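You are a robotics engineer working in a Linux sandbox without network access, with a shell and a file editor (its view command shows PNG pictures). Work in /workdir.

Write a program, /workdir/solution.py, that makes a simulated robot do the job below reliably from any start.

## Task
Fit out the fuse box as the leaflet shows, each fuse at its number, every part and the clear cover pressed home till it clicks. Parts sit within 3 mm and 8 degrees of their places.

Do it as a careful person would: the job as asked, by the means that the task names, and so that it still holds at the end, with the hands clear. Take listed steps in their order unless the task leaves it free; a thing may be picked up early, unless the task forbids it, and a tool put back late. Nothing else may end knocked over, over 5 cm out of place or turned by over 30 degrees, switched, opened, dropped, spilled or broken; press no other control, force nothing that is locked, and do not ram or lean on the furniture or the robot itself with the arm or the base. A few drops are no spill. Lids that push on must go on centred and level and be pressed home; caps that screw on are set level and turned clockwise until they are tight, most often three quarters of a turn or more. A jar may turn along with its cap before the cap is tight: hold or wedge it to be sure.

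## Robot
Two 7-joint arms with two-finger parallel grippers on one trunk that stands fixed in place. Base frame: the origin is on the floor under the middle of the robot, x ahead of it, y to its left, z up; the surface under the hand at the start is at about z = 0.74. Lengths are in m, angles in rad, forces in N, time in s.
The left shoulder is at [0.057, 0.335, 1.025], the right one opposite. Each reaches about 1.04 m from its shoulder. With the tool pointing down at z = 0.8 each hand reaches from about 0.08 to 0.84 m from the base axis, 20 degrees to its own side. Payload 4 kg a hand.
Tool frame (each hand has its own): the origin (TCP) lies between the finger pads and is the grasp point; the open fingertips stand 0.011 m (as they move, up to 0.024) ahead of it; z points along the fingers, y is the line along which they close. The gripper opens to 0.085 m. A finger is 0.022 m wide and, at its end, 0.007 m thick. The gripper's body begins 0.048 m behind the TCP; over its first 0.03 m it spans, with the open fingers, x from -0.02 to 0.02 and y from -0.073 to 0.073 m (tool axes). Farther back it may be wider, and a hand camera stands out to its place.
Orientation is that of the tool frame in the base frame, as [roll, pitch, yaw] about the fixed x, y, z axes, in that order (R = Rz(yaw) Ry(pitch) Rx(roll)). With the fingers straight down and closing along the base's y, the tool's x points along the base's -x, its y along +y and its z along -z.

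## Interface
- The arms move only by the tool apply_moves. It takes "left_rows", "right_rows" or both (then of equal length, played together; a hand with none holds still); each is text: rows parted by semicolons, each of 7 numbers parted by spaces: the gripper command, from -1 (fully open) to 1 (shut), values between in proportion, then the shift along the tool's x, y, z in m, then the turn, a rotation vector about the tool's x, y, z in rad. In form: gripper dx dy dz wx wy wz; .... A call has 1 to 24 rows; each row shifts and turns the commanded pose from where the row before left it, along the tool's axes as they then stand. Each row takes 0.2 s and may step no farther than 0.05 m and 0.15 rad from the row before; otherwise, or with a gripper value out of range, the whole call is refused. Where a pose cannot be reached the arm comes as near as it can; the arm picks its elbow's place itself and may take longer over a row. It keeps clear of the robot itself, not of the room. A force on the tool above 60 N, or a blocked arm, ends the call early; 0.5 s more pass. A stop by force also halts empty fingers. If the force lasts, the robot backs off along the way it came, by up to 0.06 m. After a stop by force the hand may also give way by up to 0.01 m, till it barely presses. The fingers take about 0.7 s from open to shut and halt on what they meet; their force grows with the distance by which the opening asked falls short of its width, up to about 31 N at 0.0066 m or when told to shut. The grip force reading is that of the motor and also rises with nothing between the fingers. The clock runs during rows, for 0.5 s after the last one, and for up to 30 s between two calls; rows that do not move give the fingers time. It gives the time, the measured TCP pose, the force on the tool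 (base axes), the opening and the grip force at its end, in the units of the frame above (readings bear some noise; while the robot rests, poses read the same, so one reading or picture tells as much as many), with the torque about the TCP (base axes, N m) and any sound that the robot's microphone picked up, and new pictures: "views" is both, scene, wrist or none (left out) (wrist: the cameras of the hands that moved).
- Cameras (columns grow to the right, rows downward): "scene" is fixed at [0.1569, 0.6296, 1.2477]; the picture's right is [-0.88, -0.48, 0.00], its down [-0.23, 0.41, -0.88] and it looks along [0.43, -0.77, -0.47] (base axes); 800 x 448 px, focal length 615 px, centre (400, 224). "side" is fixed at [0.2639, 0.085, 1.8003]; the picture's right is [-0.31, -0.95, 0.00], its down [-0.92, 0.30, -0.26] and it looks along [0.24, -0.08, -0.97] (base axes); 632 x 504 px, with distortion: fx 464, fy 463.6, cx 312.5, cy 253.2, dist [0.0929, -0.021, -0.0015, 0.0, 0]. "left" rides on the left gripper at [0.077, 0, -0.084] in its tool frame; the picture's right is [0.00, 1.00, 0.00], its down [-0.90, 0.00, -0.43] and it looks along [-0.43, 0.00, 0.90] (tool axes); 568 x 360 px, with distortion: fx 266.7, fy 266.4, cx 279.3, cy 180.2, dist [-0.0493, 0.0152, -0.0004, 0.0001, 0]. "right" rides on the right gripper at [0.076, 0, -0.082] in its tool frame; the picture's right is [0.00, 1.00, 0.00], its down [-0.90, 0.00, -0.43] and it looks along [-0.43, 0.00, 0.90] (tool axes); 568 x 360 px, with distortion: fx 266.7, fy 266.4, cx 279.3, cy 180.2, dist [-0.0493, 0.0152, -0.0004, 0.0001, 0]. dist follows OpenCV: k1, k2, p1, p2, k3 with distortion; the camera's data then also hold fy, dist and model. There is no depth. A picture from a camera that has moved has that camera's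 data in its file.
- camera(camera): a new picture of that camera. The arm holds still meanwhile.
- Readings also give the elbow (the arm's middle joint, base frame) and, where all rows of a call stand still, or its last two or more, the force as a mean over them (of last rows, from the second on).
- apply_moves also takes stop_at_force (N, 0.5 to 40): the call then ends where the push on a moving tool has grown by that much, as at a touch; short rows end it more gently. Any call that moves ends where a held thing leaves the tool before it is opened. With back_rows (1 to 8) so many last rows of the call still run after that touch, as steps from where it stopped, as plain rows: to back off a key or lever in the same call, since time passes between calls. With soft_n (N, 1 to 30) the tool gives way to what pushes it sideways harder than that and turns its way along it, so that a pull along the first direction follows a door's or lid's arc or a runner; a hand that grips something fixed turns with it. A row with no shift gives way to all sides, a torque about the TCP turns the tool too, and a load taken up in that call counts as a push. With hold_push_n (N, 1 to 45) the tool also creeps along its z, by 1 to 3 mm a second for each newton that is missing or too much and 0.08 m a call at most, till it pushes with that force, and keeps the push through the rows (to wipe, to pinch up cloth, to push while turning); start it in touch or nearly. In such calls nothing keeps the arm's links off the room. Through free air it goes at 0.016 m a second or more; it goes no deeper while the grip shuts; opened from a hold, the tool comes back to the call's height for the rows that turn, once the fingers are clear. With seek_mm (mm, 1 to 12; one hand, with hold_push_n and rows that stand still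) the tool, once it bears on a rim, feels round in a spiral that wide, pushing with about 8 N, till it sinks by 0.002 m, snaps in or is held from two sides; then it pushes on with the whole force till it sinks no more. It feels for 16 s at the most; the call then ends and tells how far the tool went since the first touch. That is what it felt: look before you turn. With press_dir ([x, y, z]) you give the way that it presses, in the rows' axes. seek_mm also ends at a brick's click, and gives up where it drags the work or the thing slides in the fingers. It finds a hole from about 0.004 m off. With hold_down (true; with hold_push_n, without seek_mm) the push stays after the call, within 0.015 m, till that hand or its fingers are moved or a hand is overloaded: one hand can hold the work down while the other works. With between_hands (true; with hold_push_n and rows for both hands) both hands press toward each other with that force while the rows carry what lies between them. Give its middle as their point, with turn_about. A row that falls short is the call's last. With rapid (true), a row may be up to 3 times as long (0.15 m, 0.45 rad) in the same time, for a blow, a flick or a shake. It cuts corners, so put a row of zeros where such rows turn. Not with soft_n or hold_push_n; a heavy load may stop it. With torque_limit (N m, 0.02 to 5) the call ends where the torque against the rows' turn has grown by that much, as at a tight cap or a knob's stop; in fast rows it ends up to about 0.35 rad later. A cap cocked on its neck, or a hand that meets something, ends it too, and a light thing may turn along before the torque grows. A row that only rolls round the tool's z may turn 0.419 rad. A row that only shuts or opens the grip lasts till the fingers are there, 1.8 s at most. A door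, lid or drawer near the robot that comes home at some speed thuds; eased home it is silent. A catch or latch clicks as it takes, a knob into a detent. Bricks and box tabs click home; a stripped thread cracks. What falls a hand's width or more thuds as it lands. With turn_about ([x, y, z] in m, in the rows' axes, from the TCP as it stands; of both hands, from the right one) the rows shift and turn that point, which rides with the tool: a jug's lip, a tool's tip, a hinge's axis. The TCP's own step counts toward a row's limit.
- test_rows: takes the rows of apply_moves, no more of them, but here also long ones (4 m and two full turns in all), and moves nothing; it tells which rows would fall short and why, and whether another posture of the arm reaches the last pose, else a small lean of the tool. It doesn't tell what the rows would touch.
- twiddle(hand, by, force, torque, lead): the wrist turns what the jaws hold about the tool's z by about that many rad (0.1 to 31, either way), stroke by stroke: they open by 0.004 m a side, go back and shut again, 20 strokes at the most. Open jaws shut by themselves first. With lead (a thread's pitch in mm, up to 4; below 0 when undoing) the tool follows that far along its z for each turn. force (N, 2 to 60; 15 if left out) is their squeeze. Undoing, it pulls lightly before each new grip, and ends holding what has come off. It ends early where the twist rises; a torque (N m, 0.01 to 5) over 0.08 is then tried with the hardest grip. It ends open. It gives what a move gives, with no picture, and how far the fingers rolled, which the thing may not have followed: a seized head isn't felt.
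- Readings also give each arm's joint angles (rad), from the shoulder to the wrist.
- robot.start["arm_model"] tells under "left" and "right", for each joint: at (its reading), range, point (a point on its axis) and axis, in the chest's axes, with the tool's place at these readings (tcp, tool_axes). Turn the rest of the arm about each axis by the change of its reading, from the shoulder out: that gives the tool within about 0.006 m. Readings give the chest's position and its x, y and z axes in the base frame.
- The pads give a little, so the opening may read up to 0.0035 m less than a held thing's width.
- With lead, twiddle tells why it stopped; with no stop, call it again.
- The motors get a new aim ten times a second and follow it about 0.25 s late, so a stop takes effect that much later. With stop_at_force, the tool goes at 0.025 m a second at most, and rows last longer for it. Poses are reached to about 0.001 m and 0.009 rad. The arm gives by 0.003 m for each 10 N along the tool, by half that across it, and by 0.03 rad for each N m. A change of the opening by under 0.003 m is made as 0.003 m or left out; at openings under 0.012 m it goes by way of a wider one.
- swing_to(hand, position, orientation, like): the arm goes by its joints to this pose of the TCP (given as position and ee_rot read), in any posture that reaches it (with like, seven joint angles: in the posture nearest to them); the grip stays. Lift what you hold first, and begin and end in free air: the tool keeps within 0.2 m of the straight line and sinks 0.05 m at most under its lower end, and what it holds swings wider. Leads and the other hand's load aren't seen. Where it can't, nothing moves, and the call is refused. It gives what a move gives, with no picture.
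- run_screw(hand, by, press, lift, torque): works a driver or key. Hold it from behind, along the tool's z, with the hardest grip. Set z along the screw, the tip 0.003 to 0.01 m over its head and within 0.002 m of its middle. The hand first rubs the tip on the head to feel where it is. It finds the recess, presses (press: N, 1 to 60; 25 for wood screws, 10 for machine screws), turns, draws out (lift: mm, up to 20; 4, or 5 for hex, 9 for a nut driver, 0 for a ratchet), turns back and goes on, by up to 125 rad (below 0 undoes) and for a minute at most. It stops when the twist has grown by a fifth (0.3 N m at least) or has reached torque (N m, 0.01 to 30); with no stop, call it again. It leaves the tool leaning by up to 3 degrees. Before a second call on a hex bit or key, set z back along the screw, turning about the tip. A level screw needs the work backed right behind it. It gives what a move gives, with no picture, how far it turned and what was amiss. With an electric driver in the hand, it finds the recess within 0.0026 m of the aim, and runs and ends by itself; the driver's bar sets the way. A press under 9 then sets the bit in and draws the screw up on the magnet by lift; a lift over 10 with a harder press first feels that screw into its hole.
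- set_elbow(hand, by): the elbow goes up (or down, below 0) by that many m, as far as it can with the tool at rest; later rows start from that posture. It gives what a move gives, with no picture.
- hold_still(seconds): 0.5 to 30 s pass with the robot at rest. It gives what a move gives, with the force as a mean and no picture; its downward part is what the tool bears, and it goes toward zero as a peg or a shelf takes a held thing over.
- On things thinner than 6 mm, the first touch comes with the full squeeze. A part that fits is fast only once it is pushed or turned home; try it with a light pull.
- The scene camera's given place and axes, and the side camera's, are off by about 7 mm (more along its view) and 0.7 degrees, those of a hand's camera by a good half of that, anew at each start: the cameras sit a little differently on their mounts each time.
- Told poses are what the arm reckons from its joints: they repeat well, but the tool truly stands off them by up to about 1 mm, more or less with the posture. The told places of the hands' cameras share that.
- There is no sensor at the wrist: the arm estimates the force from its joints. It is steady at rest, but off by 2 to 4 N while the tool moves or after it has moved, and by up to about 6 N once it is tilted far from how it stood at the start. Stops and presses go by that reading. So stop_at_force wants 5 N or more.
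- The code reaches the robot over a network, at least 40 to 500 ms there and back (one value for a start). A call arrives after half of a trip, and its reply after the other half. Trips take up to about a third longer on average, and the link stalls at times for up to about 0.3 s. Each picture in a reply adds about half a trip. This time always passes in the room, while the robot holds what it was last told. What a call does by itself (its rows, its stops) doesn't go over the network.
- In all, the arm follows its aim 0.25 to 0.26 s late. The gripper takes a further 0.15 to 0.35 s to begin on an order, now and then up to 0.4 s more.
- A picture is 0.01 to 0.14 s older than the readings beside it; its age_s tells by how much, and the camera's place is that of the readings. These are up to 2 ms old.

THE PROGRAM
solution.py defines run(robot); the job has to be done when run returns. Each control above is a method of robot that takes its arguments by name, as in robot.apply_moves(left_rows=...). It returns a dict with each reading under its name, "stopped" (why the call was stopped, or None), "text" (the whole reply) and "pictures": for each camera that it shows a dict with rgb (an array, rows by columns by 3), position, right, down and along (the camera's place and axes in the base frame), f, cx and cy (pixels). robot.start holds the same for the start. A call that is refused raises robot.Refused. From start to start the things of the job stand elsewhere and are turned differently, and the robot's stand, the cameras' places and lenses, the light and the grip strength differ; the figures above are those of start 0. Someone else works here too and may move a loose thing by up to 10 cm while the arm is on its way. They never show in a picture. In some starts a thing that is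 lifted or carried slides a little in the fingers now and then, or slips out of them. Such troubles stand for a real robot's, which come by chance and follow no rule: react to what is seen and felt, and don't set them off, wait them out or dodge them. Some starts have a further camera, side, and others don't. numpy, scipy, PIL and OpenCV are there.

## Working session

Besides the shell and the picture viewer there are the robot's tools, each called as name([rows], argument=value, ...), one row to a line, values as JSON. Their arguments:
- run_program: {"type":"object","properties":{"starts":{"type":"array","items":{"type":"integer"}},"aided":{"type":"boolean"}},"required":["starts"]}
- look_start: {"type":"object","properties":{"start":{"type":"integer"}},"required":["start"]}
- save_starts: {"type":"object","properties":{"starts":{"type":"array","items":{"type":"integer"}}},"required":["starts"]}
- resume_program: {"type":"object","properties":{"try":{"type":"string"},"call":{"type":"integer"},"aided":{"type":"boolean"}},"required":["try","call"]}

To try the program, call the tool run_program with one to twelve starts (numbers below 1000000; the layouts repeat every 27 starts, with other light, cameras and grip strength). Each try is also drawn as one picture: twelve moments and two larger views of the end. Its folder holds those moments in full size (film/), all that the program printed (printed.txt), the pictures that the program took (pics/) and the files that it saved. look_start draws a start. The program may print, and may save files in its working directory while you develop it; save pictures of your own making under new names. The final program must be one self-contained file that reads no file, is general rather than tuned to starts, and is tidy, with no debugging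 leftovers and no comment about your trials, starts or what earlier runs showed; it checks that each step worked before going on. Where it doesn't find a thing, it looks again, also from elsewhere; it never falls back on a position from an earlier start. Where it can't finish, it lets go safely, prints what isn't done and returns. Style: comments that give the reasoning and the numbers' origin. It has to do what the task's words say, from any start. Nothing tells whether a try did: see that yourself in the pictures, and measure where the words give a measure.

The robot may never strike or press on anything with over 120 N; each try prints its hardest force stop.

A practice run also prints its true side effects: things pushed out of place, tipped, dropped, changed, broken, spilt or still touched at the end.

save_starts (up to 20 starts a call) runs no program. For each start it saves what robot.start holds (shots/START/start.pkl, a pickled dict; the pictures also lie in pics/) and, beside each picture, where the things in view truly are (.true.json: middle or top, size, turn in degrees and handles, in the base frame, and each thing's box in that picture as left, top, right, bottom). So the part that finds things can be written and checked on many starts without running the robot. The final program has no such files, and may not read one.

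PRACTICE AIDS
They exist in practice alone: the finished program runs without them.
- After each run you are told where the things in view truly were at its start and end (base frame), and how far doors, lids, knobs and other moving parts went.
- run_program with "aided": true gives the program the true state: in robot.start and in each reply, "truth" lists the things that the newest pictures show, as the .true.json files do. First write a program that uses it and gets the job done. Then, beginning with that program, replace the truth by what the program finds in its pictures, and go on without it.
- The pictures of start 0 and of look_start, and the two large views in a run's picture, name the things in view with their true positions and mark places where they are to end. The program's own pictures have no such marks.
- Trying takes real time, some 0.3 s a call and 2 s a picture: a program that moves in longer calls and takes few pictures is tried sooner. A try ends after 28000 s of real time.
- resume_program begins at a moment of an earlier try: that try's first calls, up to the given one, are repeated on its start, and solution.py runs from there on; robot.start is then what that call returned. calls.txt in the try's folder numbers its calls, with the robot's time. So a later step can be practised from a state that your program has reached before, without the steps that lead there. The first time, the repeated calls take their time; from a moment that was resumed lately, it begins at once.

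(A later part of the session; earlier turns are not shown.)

```bash
cd /workdir && ls && wc -l src/*.py && cat build.sh && cat src/e_parts.py
```

```text
__pycache__
ba.py
build.sh
core.py
dev.py
ed.py
explib.py
inline.py
lg.py
mont.py
old
pics
runs
shots
sm.py
solution.py
src
start0
t1.py
t2.py
t3.py
t4.py
t_cal.py
tmp
tools.py
vis.py
xl.py
   174 src/a_base.py
   306 src/b_hand.py
   225 src/c_see.py
   104 src/d_box.py
   301 src/e_parts.py
   176 src/f_bench.py
   118 src/g_grips.py
   603 src/h_work.py
  2007 total
#!/bin/bash
cd /workdir; cat src/*.py > core.py


# ---------------------------------------------------------------- the parts

class Kind:
    """A kind of part, with sizes in mm as measured in close pictures. Its frame has the origin in
    the middle of the body, x along the width, y through the thickness and z away from the pins."""

    def __init__(self, name, colours, size, pins, grip, force):
        self.name, self.colours = name, colours
        self.size = np.array(size) * MM
        self.width, self.thickness, self.height = self.size
        self.body = Shape(np.eye(4), self.size / 2)
        pins = Shape.spans(*pins).moved(frame(-Z * self.height / 2)) if pins else Shape()
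        self.shape = self.body + pins
        self.looks = [(self.body, colours), (pins, METAL)]      # the pieces that a camera sees
        self.pin_length = -self.shape.corners()[:, 2].min() - self.height / 2
        self.radius = np.linalg.norm(self.shape.corners(), axis=1).max()
        self.grip = grip * MM       # how far above the body's foot the fingertips take it
        self.force = force          # a little more than its catch takes (N)
        self.cloud = np.concatenate([place(pose, grid(*[np.linspace(-1, 1, 9)] * 3) * half)
                                     for pose, half in zip(self.shape.poses, self.shape.halves)])


def blades(inner, outer, length, rows=(0,)):
    return [((side * inner, side * outer), (y - 0.6, y + 0.6), (-length, 0)) for side in (-1, 1) for y in rows]


FUSES = {amps: Kind(f"{colour} {amps} A fuse", {colour: 1, "white": 0.4}, (19.6, 5.6, 13.3),
                    blades(1.7, 7.4, 6.7), 10.5, 14)
         for amps, colour in {30: "green", 20: "yellow", 15: "blue", 10: "red", 5: "orange", 3: "purple"}.items()}
BLACK_RELAY, WHITE_RELAY = (Kind(f"{name} relay", {name: 1, "grey": grey}, (22, 15, 25.3),
                                 blades(2.1, 8, 7.7, (-4, 4)), 18, 20)
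                            for name, grey in (("black", 0.45), ("white", 0.9)))
IGNITER = Kind("igniter", {"blue": 1}, (53.3, 24, 35.5), [((-14.5, 14.5), (-6, 6), (-11.5, 0))], 20, 24)
DIODE = Kind("diode", {"brown": 1}, (18, 10.6, 17), blades(1.7, 7.2, 7), 12, 18)
FLASHER = Kind("flasher", dict(white=1, grey=1, black=0.7), (28, 28, 33), blades(1.7, 9.1, 9), 20, 18)
# Its can shows grey where it mirrors the ceiling, and elsewhere whatever it lies on.
FLASHER.looks = [(Mirror.spans(((-14.1, 14.1), (-14.1, 14.1), (-11.5, 16))), FLASHER.colours),
                 (Can.spans(((-14, 14), (-14, 14), (-11.5, 16.5))), FLASHER.colours | dict(wood=0.5)),
                 (Can.spans(((-14.5, 14.5), (-14.5, 14.5), (-16.5, -11.5))), dict(black=1, grey=0.3)),
                 (FLASHER.looks[1][0], METAL | dict(black=0.55, wood=0.35))]
COVER = Kind("cover", dict(grey=1, white=1, haze=0.6, blue=0.5), (31, 135, 27), [], 15, 24)
# Its top mirrors the ceiling, its long walls are fainter and its ends hardly show. The blue plate shows through it.
COVER.looks = [(Shape.spans(((-15.5, 15.5), (-67.5, 67.5), (12, 13.5))), COVER.colours),
               (Shape.spans(*[((x, x + 1.5), (-67.5, 67.5), (-13.5, 12)) for x in (-15.5, 14)]),
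                COVER.colours | dict(haze=1))]
LOOKALIKES = [(BLACK_RELAY, WHITE_RELAY, FLASHER, COVER), (FUSES[15], IGNITER)]

# The ways to rest on a level top; where the pins point sideways, they point along y.
FLAT, UPRIGHT, HEAD_DOWN = frame(turn=X * np.pi / 2), np.eye(4), frame(turn=X * np.pi)
ON_EDGE = FLAT @ frame(turn=Z * np.pi / 2)
HALF_TURN = frame(turn=Z * np.pi)       # every part looks and fits the same after this
PLAUSIBLE = 0.55        # a guess that stands out less than this from what is round it is dropped
RANDOM = np.random.default_rng(0)


def resting(kind, rest, floor, slotted=False):
    """The pose of a part that rests that way on the floor. If that has slots, an upright one has its pins in one."""
    bearing = kind.body if rest is UPRIGHT and slotted else kind.shape
    return shifted(rest, Z * (floor - bearing.moved(rest).corners()[:, 2].min()))


class Sight:
    """The pixels of one view round a place, as rays, and how well each suits each piece of a part."""

    def __init__(self, view, kind, middle, bench):
        pitch, reach = place(inverse(view.pose), middle)[2] / view.focal[0], 1.25 * kind.radius + 6 * MM
        stride = int(reach / pitch / 60) + 1
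        columns, rows = (np.arange(max(at - reach / pitch, 0), min(at + reach / pitch, size), stride).astype(int)
                         for at, size in zip(view.pixels(middle), view.size))
        patch = np.ix_(rows, columns)
        self.eye, self.kind, self.rays = view.eye, kind, view.rays(grid(rows, columns)[:, ::-1])
        self.pixel_area = (stride * pitch) ** 2

        def depth(shape):
            return (shape.near(middle, 2 * reach) + view.fingers).depths(self.eye, self.rays).min(0)

        @functools.cache
        def shown(name, fine):
            """How likely each ray shows this material, and the same where no known thing could have given it.
            The lettering on the case may pass for pins, but is too fine to pass for a body."""
            share = cv2.GaussianBlur(view.shows({name: 1}), (0, 0), 0.8)[patch].ravel()
            lettering = LABELS.moved(bench.box) if fine and name in NEUTRAL else Shape()
            return np.array([share, share * np.isinf(depth(bench.lookalikes(view, name) + lettering))])

        # A ray counts 1 if it tells of the piece, -1 if it shows another colour, -0.3 if it is explained already.
        shares = [sum(shown(name, number > 0) * weight for name, weight in colours.items())
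                  for number, (_, colours) in enumerate(kind.looks)]
        self.suits = [0.7 * own + 1.3 * telling - 1 for own, telling in shares]
        self.telling, self.screen = 2 * shares[0][1] - 1, depth(bench.fixtures())

    def covered(self, poses, picks=slice(None), grown=0.0):
        """For each piece of the part and each pose, the rays that meet this piece first."""
        rays = self.rays[picks]
        depths = np.array([shape.grown(grown).moved(poses).depths(self.eye, rays)
                           .reshape(-1, len(shape.poses), len(rays)).min(1) for shape, _ in self.kind.looks])
        return (depths == depths.min(0)) & (depths < self.screen[picks])

    def scores(self, poses, picks=slice(None)):
        """The area that suits the part at each pose, less the area that doesn't."""
        return self.pixel_area * sum(hit @ suit[picks] for hit, suit in zip(self.covered(poses, picks), self.suits))

    def ranks(self, poses):
        """Like scores, but quicker: only a sample of the rays on which the poses differ is cast."""
        hits = self.covered(poses[:6])
        picks = np.flatnonzero((hits != hits[:, :1]).any((0, 1)))
        return max(1, len(picks) / 400) * self.scores(poses, RANDOM.permutation(np.r_[picks, 0])[:400])

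    def contrast(self, pose):
        """The area in sight of those pieces that differ from wood, and how much better their colour
        suits there than in a band round the part (1 at best)."""
        inside = self.covered(pose)[:, 0] & [["wood" not in colours] for _, colours in self.kind.looks]
        near, far = (self.covered(pose, grown=by * MM).any((0, 1)) for by in (2, 5))
        inner, outer = ((values * zone).sum() / max(zone.sum(), 1)
                        for values, zone in ((self.suits, inside), (self.telling, far & ~near)))
        return inside.sum() * self.pixel_area, (inner - outer) / 2


def polish(sights, pose, axes, spread, rounds, fault=lambda poses: 0):
    """Improves a pose by the cross-entropy method: random steps (mm and degrees, in the given axes,
    about the part's middle), of which the best set the next round's middle and spread."""
    pivot = frame(pose[:3, 3], turn_of(axes))

    def stepped(steps):
        return pivot @ frame(steps[..., :3], steps[..., 3:]) @ inverse(pivot) @ pose

    mean, scatter = np.zeros(6), np.diag((spread * np.repeat([MM, DEG], 3)) ** 2)
    for _ in range(rounds):
        steps = RANDOM.multivariate_normal(np.zeros(6), scatter, 24, method="eigh", check_valid="ignore")
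        steps = np.stack([steps, -steps], 1).reshape(-1, 6)
        poses = stepped(mean + steps)
        best = steps[np.argsort(fault(poses) - sum(sight.ranks(poses) for sight in sights))[:10]]
        mean, scatter = mean + best.mean(0), 0.3 * scatter + 0.7 * best.T @ best / len(best)
    return stepped(mean)


class Part:
    """A loose part near a place, with the pose that suits the three best views of it."""

    def __init__(self, kind, middle, views, bench, careful=False):
        self.kind, self.inspected = kind, careful
        self.views = sorted((view for view in views if view.faces(middle)), key=lambda view: view.rating(middle))[:3]
        sights = [Sight(view, kind, middle, bench) for view in self.views]
        fixtures = bench.fixtures().near(middle, 3 * kind.radius)

        def scores(poses):
            return sum(sight.scores(poses) for sight in sights)

        def merit(fit):
            # Nearly all parts lie flat, so another way of resting has to suit a twentieth better.
            return scores(fit[0])[0] * (1 if fit[2] is FLAT else 0.95)

        # What seems to lie on a rack or a socket may lie beside it, on the table or on the case.
        floor, ground = (1 - shape.depths(np.r_[middle[:2], 1], -Z[None]).min(initial=1 - bench.table)
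                         for shape in (fixtures, CASE.grown((-4 * MM, -4 * MM, 0)).moved(bench.box)))
        floors = {floor, ground} if floor > ground + 5 * MM else {floor}
        rests = [UPRIGHT] if kind is COVER else [FLAT, UPRIGHT, HEAD_DOWN] + [ON_EDGE] * (kind is not FLASHER)
        headings = frame(np.r_[middle[:2], 0], np.outer(np.arange(0, 180, 15) * DEG, Z))
        roll, shift, fits = 30 * (kind is FLASHER), 2 + 0.08 * kind.radius / MM, []
        for rest, floor in itertools.product(rests, floors):
            pose = resting(kind, rest, floor, slotted=floor > ground + 7 * MM and floor > TABLE + 12 * MM)
            first = headings[sum(sight.ranks(headings @ pose) for sight in sights).argmax()]
            # The body's outline hardly tells which end has the pins, so all four ways get a chance.
            for quarter in range(4 if abs(rest[2, 2]) < 0.5 else 1):
                axes = first @ frame(turn=Z * quarter * np.pi / 2)
                spread = [shift, shift, 0, 0, roll * (rest is FLAT), 8]
                fits.append((polish(sights, axes @ pose, axes, spread, 4), rest is FLAT, rest))
        likely = sorted(fits, key=merit)[-4:]
        fits = [(polish(sights, pose, level_axes(pose), [0.8, 0.8, 0, 0, roll * flat / 2, 2], 8), flat, rest)
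                for pose, flat, rest in likely[-2:]]
        self.pose, _, self.rest = max(fits, key=merit)
        self.crowded = kind.shape.gaps(self.pose, (RACKS + HARDWARE).moved(bench.box))[0] < 3 * MM
        if self.crowded and len(sights) > 1 and careful:
            # It may lean on what it touches. It can neither sink into that nor float above it.
            slotless = (TABLE_TOP + HARDWARE).moved(bench.box).near(middle, 3 * kind.radius)

            def fault(poses):
                sunk = -np.minimum(kind.body.gaps(poses, fixtures), kind.shape.gaps(poses, slotless))
                afloat = kind.shape.gaps(poses, fixtures)
                return len(sights) * kind.radius * (1.5 * np.maximum(sunk - MM, 0) + 0.7 * np.maximum(afloat - MM, 0))

            poses = np.array([polish(sights, shifted(pose, 3 * MM * Z), np.eye(4), [2, 2, 2.5, 18, 18, 8], 16, fault)
                              for pose, _, _ in likely + fits])
            worth = scores(poses) - fault(poses)
            if worth.max() > 1.03 * (scores(self.pose) - fault(self.pose))[0]:
                self.pose, self.rest = poses[worth.argmax()], None
        if kind is FLASHER and careful:
            self.find_roll(sights)
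        self.score = scores(self.pose)[0] / len(sights)
        self.area, self.quality = self.standing_out(sights)
        if kind is COVER and bench.steps[-1].attempts > 1:      # it may have fallen over since
            if careful:
                self.find_opening(bench)
            else:
                self.doubt()

    def find_roll(self, sights):
        """Turns the flasher about its axis till its blades fit. Each view may be shifted a little by itself."""
        shifts = frame(grid(*[(-0.7 * MM, 0, 0.7 * MM)] * 2, [0]))
        foot = place(self.pose, -Z * self.kind.height / 2)
        for rolls in (np.arange(-90, 90, 10), np.arange(-12, 13, 2)):
            poses, total = self.pose @ frame(turn=np.outer(rolls * DEG, Z)), 0
            for sight in sights:
                picks = np.linalg.norm(np.cross(unit(sight.rays), foot - sight.eye), axis=1) < 15 * MM
                if picks.any():
                    total = total + np.max([sight.scores(shift @ poses, picks) for shift in shifts], 0)
            self.pose = poses[np.convolve(np.pad(total, 1, "edge"), (1, 2, 1), "valid").argmax()]

    def find_opening(self, bench):
        """Rolls the cover about its length to where its opening is: a ray through that meets one wall instead of two,
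        and is tinted less. It takes a view from either side to tell."""
        sides = place(inverse(self.pose), [view.eye for view in self.views])[:, 0]
        if self.crowded or sides.min() > -0.04 or sides.max() < 0.04:
            return
        poses = self.pose @ frame(turn=np.outer(np.arange(4) * np.pi / 2, Y))
        mouths, paleness = Shape.spans(((-14, 14), (-67, 67), (-14, -13))).moved(poses), 0
        points = place(self.pose, grid(np.arange(-12, 13, 2), np.arange(-45, 46, 5), np.arange(-11, 12, 2)) * MM)
        for view in self.views:
            behind = view.on_level(view.pixels(points), bench.table)
            behind = behind[view.sees(behind, bench.furniture())]
            tint = map_coordinates(view.tint, view.pixels(behind).T[::-1], order=1)
            through = np.isfinite(mouths.depths(view.eye, behind - view.eye))
            paleness = paleness + through @ (tint.sum() / max(len(tint), 1) - tint)
        if paleness.argmax():
            self.pose, self.rest = resting(COVER, poses[paleness.argmax()], bench.table), None

    def standing_out(self, sights):
        areas, contrasts = np.transpose([sight.contrast(self.pose) for sight in sights])
        return areas.max(), areas @ contrasts / max(areas.sum(), 1e-9)

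    def track(self, view, bench):
        """Trims the pose to a new close view. Gives whether the part lies as was thought."""
        sight, before = Sight(view, self.kind, self.middle, bench), self.pose
        # One view may be too flat to tell the heading, so a heading that came from three close ones stays.
        self.pose = polish([sight], before, np.eye(4), [1.5, 1.5, 0, 0, 0, 0 if self.inspected else 3], 10)
        distance, angle = apart(before, self.pose)
        if distance > 6 * MM or angle > 12 * DEG or self.standing_out([sight])[1] < 0.45:
            # A side that lies in the shade may pass for wood, and so lead the fit astray.
            self.pose = before
            return self.inspected and self.standing_out([sight])[1] > 0.15
        if self.inspected or self.kind is COVER:
            return True
        # Seen from afar, the wrong side may have been taken for the one with the pins.
        turned = frame(self.middle, np.outer((1, 2, 3), Z * np.pi / 2)) @ shifted(self.pose, -self.middle)
        rivals = np.array([polish([sight], pose, np.eye(4), [1.5, 1.5, 0, 0, 0, 1], 4) for pose in turned])
        sights = [sight] + [Sight(earlier, self.kind, self.middle, bench) for earlier in self.views]
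        own, *others = sum(sight.scores(np.r_[[self.pose], rivals]) for sight in sights)
        return own > 0.98 * max(others)

    def doubt(self):
        """Notes that its pose is not to be relied on till it has been looked at closely again."""
        self.rest, self.inspected = None, False

    @property
    def lies_free(self):
        """Whether it rests on the open table in its usual way."""
        return self.rest is (UPRIGHT if self.kind is COVER else FLAT) and not self.crowded

    @property
    def needs_a_look(self):
        """Whether the pose, or the kind, may be wrong. A plainly seen part stands out by 0.8 or more, but
        the flasher's blades and the igniter's plug are hard to make out from afar."""
        return not self.inspected and (not self.lies_free or self.kind in (FLASHER, IGNITER) or self.quality < 0.75)

    @property
    def middle(self):
        return self.pose[:3, 3]

    def shape(self):
        return self.kind.shape.moved(self.pose)

    def overlaps(self, other):
        return self.kind.body.gaps(self.pose, other.shape())[0] < -3 * MM


def has_shifted(view, kind, pose):
    """Whether a fuse that is held upright has slid or turned in the fingers. Down the picture its side
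    and its top are two bands on the table; their bounds tell its place, and their widths its turn."""
    across, up = view.tool[:3, 1], pose[:3, 2]
    near = np.cross(up, across)
    near *= np.sign(near @ (view.eye - pose[:3, 3]))
    slides, turns = grid(np.arange(-8, 8, 0.1) * MM, np.arange(-30, 18) * DEG).T
    poses = frame(pose[:3, 3] + np.outer(slides, up), np.outer(turns, np.cross(near, up)))
    edges = np.array([near * y * kind.thickness / 2 + up * z * kind.height / 2 for y, z in ((1, -1), (1, 1), (-1, 1))])
    bounds = view.pixels(edges @ poses[:, :3, :3].transpose(0, 2, 1) + poses[:, None, :3, 3])[..., 1]
    rows = np.arange(bounds.min() - 2, bounds.max() + 2, 0.1)
    columns = view.pixels(pose[:3, 3] + np.outer(np.linspace(-0.4, 0.4, 17) * kind.width, across))[:, 0]
    tones = np.median(np.log(view.colours(np.stack(np.meshgrid(columns, rows), -1)) + 15), 1)
    tones -= 0.6 * tones.mean(1, keepdims=True)     # hue counts for more than brightness
    sums = np.cumsum(np.r_[[np.zeros(3)], tones - tones.mean(0)], 0)
    bounds = np.pad(np.searchsorted(rows, bounds), ((0, 0), (1, 1)), constant_values=(0, len(rows)))
    best = ((np.diff(sums[bounds], axis=1) ** 2).sum(-1) / np.maximum(np.diff(bounds), 1)).sum(1).argmax()
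    # Blur widens the bright top, so that a fuse that sits true reads as -1.8 +- 0.9 mm and -9 +- 1.5 degrees.
    return abs(slides[best] + 1.8 * MM) > 4 * MM or abs(turns[best] + 9 * DEG) > 4.5 * DEG


def level_axes(pose):
    """Level axes whose y points the way of the part's pins or, if it stands, of its own y."""
    way = -pose[:3, 2] if abs(pose[2, 2]) < 0.9 else pose[:3, 1]
    return frame(turn=Z * np.arctan2(-way[0], way[1]))
```

```bash
cd /workdir && cat src/f_bench.py
```

```text
# ---------------------------------------------------------------- the bench

LEAFLET_WIDTH, LEAFLET_HEIGHT, LEAFLET_LEAN = 0.424, 0.30, 25 * DEG
# The leaflet's steps in order: what goes in, the middle of its socket's top, and how far above
# that the part's foot is when it is home (mm).
STEPS = [*zip((BLACK_RELAY, WHITE_RELAY, WHITE_RELAY, BLACK_RELAY), RELAY_SOCKETS, [-4.4] * 4),
         (FLASHER, FLASHER_SLOT, 0.7), (IGNITER, IGNITER_SOCKET, 2), (DIODE, DIODE_SLOT, 2),
         *zip((FUSES[amps] for amps in (30, 15, 10, 5, 20, 10, 3, 15)), FUSE_SLOTS, [0.7] * 8),
         (COVER, (0, 0, 0), -6.5)]


class Step:
    """A step of the leaflet: what goes in, and the pose at which that is home."""

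    def __init__(self, kind, home):
        self.kind, self.home = kind, home
        self.done, self.attempts = False, 0
        self.blocked = False    # something was felt to lie on the socket
        self.grip = None        # while a part is left in the socket unchecked: the tool's pose, and the part's in it


class Bench:
    """All that is known of the table: the box with what is in it, the leaflet and the loose parts."""

    def __init__(self, box):
        self.box, self.table = box, box[2, 3] - BOX_HEIGHT
        self.leaflet, self.loose = Shape(), []
        self.steps = [Step(kind, box @ frame(np.array(socket) * MM + Z * (foot * MM + kind.height / 2)))
                      for kind, socket, foot in STEPS]

    @property
    def seated(self):
        return [step for step in self.steps if step.done]

    @property
    def unseated(self):
        """The kind of each part that is still to go in."""
        return [step.kind for step in self.steps if not step.done]

    def tick(self, step):
        step.done = True
        self.loose = [part for part in self.loose if part.kind in self.unseated]

    def furniture(self):
        """All that stays in place on the table."""
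        parts = (step.kind.body.moved(step.home) for step in self.seated)
        return sum(parts, (HARDWARE + RACKS).moved(self.box)) + self.leaflet

    def fixtures(self):
        return self.furniture() + TABLE_TOP.moved(self.box)

    def clutter(self, *but):
        return sum((part.shape() for part in self.loose if part not in but), Shape())

    def rivals(self, part):
        """The guesses that claim this one's place, itself included."""
        return [other for other in self.loose if other is part or part.overlaps(other)]

    def lookalikes(self, view, colour):
        """The known things that may show this colour."""
        known = [(shape.moved(self.box), colours) for shape, colours in BOX_LOOKS]
        known += [(step.kind.body.moved(step.home), step.kind.colours | NEUTRAL) for step in self.seated]
        shapes = (shape for shape, colours in known if colour in colours)
        return sum(shapes, view.fingers + self.leaflet).grown(1.2 * MM)

    def find_leaflet(self, views):
        """Finds its lower edge: the longest straight line behind the box where wood gives way to paper."""
        xs, ys = np.arange(self.box[0, 3] + 0.125, 1.05, 2 * MM), np.arange(-0.7, 0.7, 4 * MM)
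        points = []
        for view in views:
            wood, paper = (view.plan(view.shows(names), frame(Z * TABLE), xs, ys) > 0.5
                           for names in (dict(wood=1), dict(white=1, grey=1)))
            rows, columns = np.nonzero(wood[:-4] & paper[2:-2] & paper[4:])
            edge = np.c_[xs[rows + 1], ys[columns], np.full(len(rows), TABLE)]
            points.append(edge[view.sees(edge)])
        points, lines = np.concatenate(points), []
        for yaw in np.arange(-30, 30, 0.5) * DEG:
            local = place(frame(turn=-Z * yaw), points)
            counts, bounds = np.histogram(local[:, 0], np.arange(0.3, 1.4, 4 * MM))
            lines.append((counts.max(), yaw, local[np.abs(local[:, 0] - bounds[counts.argmax()] - 2 * MM) < 4 * MM]))
        count, yaw, line = max(lines, key=lambda entry: entry[0])
        if count < 50:
            return False
        # Of the points on that line, those of the leaflet are the most that its width can span.
        along = np.sort(line[:, 1])
        ends = np.searchsorted(along, along + LEAFLET_WIDTH + 4 * MM)
        first = (ends - np.arange(len(along))).argmax()
        a, b = along[first], along[ends[first] - 1]
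        foot = frame(turn=Z * yaw) @ frame((np.median(line[:, 0]), (a + b) / 2, TABLE))
        half = max(LEAFLET_WIDTH - (b - a) / 2, LEAFLET_WIDTH / 2) + 3 * MM
        # It stands like a tent, so all that is behind its face counts as solid.
        face = foot @ frame(turn=Y * LEAFLET_LEAN) @ frame((0.11, 0, LEAFLET_HEIGHT / 2))
        self.leaflet = Shape(face, (0.11, half, LEAFLET_HEIGHT / 2))
        return True

    def blobs(self, view, wanted):
        """The kind and place of each patch in the view that has a kind's colour, about its size
        and, but for the wanted kind, wood round it."""
        pitch = 2 * MM
        xs, ys = (np.arange(-0.3, 0.3, pitch) + at for at in view.eye[:2])
        points = np.stack(np.meshgrid(xs, ys, TABLE, indexing="ij"), -1)[:, :, 0]
        spots = np.float32(view.pixels(points))
        inside = ((spots > 1) & (spots < view.size - 2)).all(-1)
        plans = {name: cv2.remap(view.shows({name: 1}), spots, None, cv2.INTER_LINEAR) * inside
                 for name in view.materials}
        wood = plans.pop("wood")
        for name, plan in plans.items():
            shown = plan > 0.05
            plan[shown] *= ~self.lookalikes(view, name).grown(MM).hides(points[shown], view.eye)
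        for kind in dict.fromkeys(self.unseated):
            colour = sum(plans[name] * weight for name, weight in kind.colours.items())
            core = np.ones((int(kind.size.min() * 0.45 / pitch) + 1,) * 2)
            _, labels, stats, centres = cv2.connectedComponentsWithStats(
                cv2.morphologyEx(np.uint8(colour > 0.42), cv2.MORPH_OPEN, core))
            faces = np.prod(kind.size) / kind.size
            areas = stats[:, cv2.CC_STAT_AREA] * pitch ** 2
            least = faces.max() if kind is COVER or kind is FLASHER else faces.min()
            for label in np.flatnonzero((0.35 * least < areas) & (areas < 2 * faces.sum())):
                patch = labels == label
                near, far = (cv2.dilate(np.uint8(patch), np.ones((size, size))) for size in (5, 15))
                on_wood = kind is wanted or wood[far > near].mean() > 0.2
                if colour[patch].mean() - 2 * colour[far > near].mean() < 0.45 or not on_wood:
                    continue
                column, row = centres[label]
                ray = np.array([[xs[0] + row * pitch, ys[0] + column * pitch, TABLE]]) - view.eye
                raised = self.fixtures().moved(frame(Z * max(kind.size.min() / 2, 5 * MM)))
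                middle = view.eye + ray[0] * raised.depths(view.eye, ray).min(initial=1)
                if view.faces(middle) and TABLE_AREA.moved(self.box).near(middle, 0).poses.size:
                    yield kind, middle

    def notice(self, views, but=None, wanted=None):
        """Brings the list of loose parts up to date with these views. A wanted kind may also claim
        what has passed for another kind so far; a close look has to settle that."""
        for part in [part for part in self.loose if part is not but]:
            sights = [Sight(view, part.kind, part.middle, self) for view in views if view.faces(part.middle)]
            area, quality = part.standing_out(sights) if sights else (0, 1)
            if area > 0.6 * part.area and quality < 0.4:
                self.loose.remove(part)

        def claims(kind):
            return [part for part in self.loose if kind is not wanted or part.kind is kind or part.inspected]

        found = []
        blobs = [(view, kind, middle) for view in views for kind, middle in self.blobs(view, wanted)]
        for view, kind, middle in sorted(blobs, key=lambda blob: blob[0].rating(blob[2])):
            known = claims(kind) + [part for part in found if part.kind is kind and part.quality > PLAUSIBLE]
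            if not any(part.shape().near(middle, 4 * MM).poses.size or part.shape().hides(middle[None], view.eye)[0]
                       for part in known):
                found.append(Part(kind, middle, views, self))
        # Where two guesses claim one patch, the one that explains more of it wins.
        for part in sorted(found, key=lambda part: -part.score):
            if part.quality > PLAUSIBLE and not any(map(part.overlaps, claims(part.kind))):
                if any(map(part.overlaps, self.loose)):
                    part.doubt()
                self.loose.append(part)

    def settle(self, part, views):
        """Replaces a guess by what these close views show in its place. Gives that part, or None."""
        claims = {kind: part.middle for group in LOOKALIKES if part.kind in group
                  for kind in group if kind in self.unseated}
        claims |= {rival.kind: rival.middle for rival in [*self.rivals(part), part]}
        claims = {kind: middle for kind, middle in claims.items() if any(view.faces(middle) for view in views)}
        self.loose.remove(part)
        if part.kind not in claims:
            return None
        guesses = [Part(kind, middle, views, self) for kind, middle in claims.items() if len(claims) > 1] or [part]
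        kind = max(guesses, key=lambda guess: (guess.quality > PLAUSIBLE, guess.score)).kind
        found = Part(kind, claims[kind], views, self, careful=True)
        if found.quality > PLAUSIBLE and np.linalg.norm((found.middle - claims[kind])[:2]) < 1.3 * kind.radius:
            self.loose = [other for other in self.loose if not found.overlaps(other)] + [found]
        else:
            found = None
        self.notice(views, found)
        return found
```

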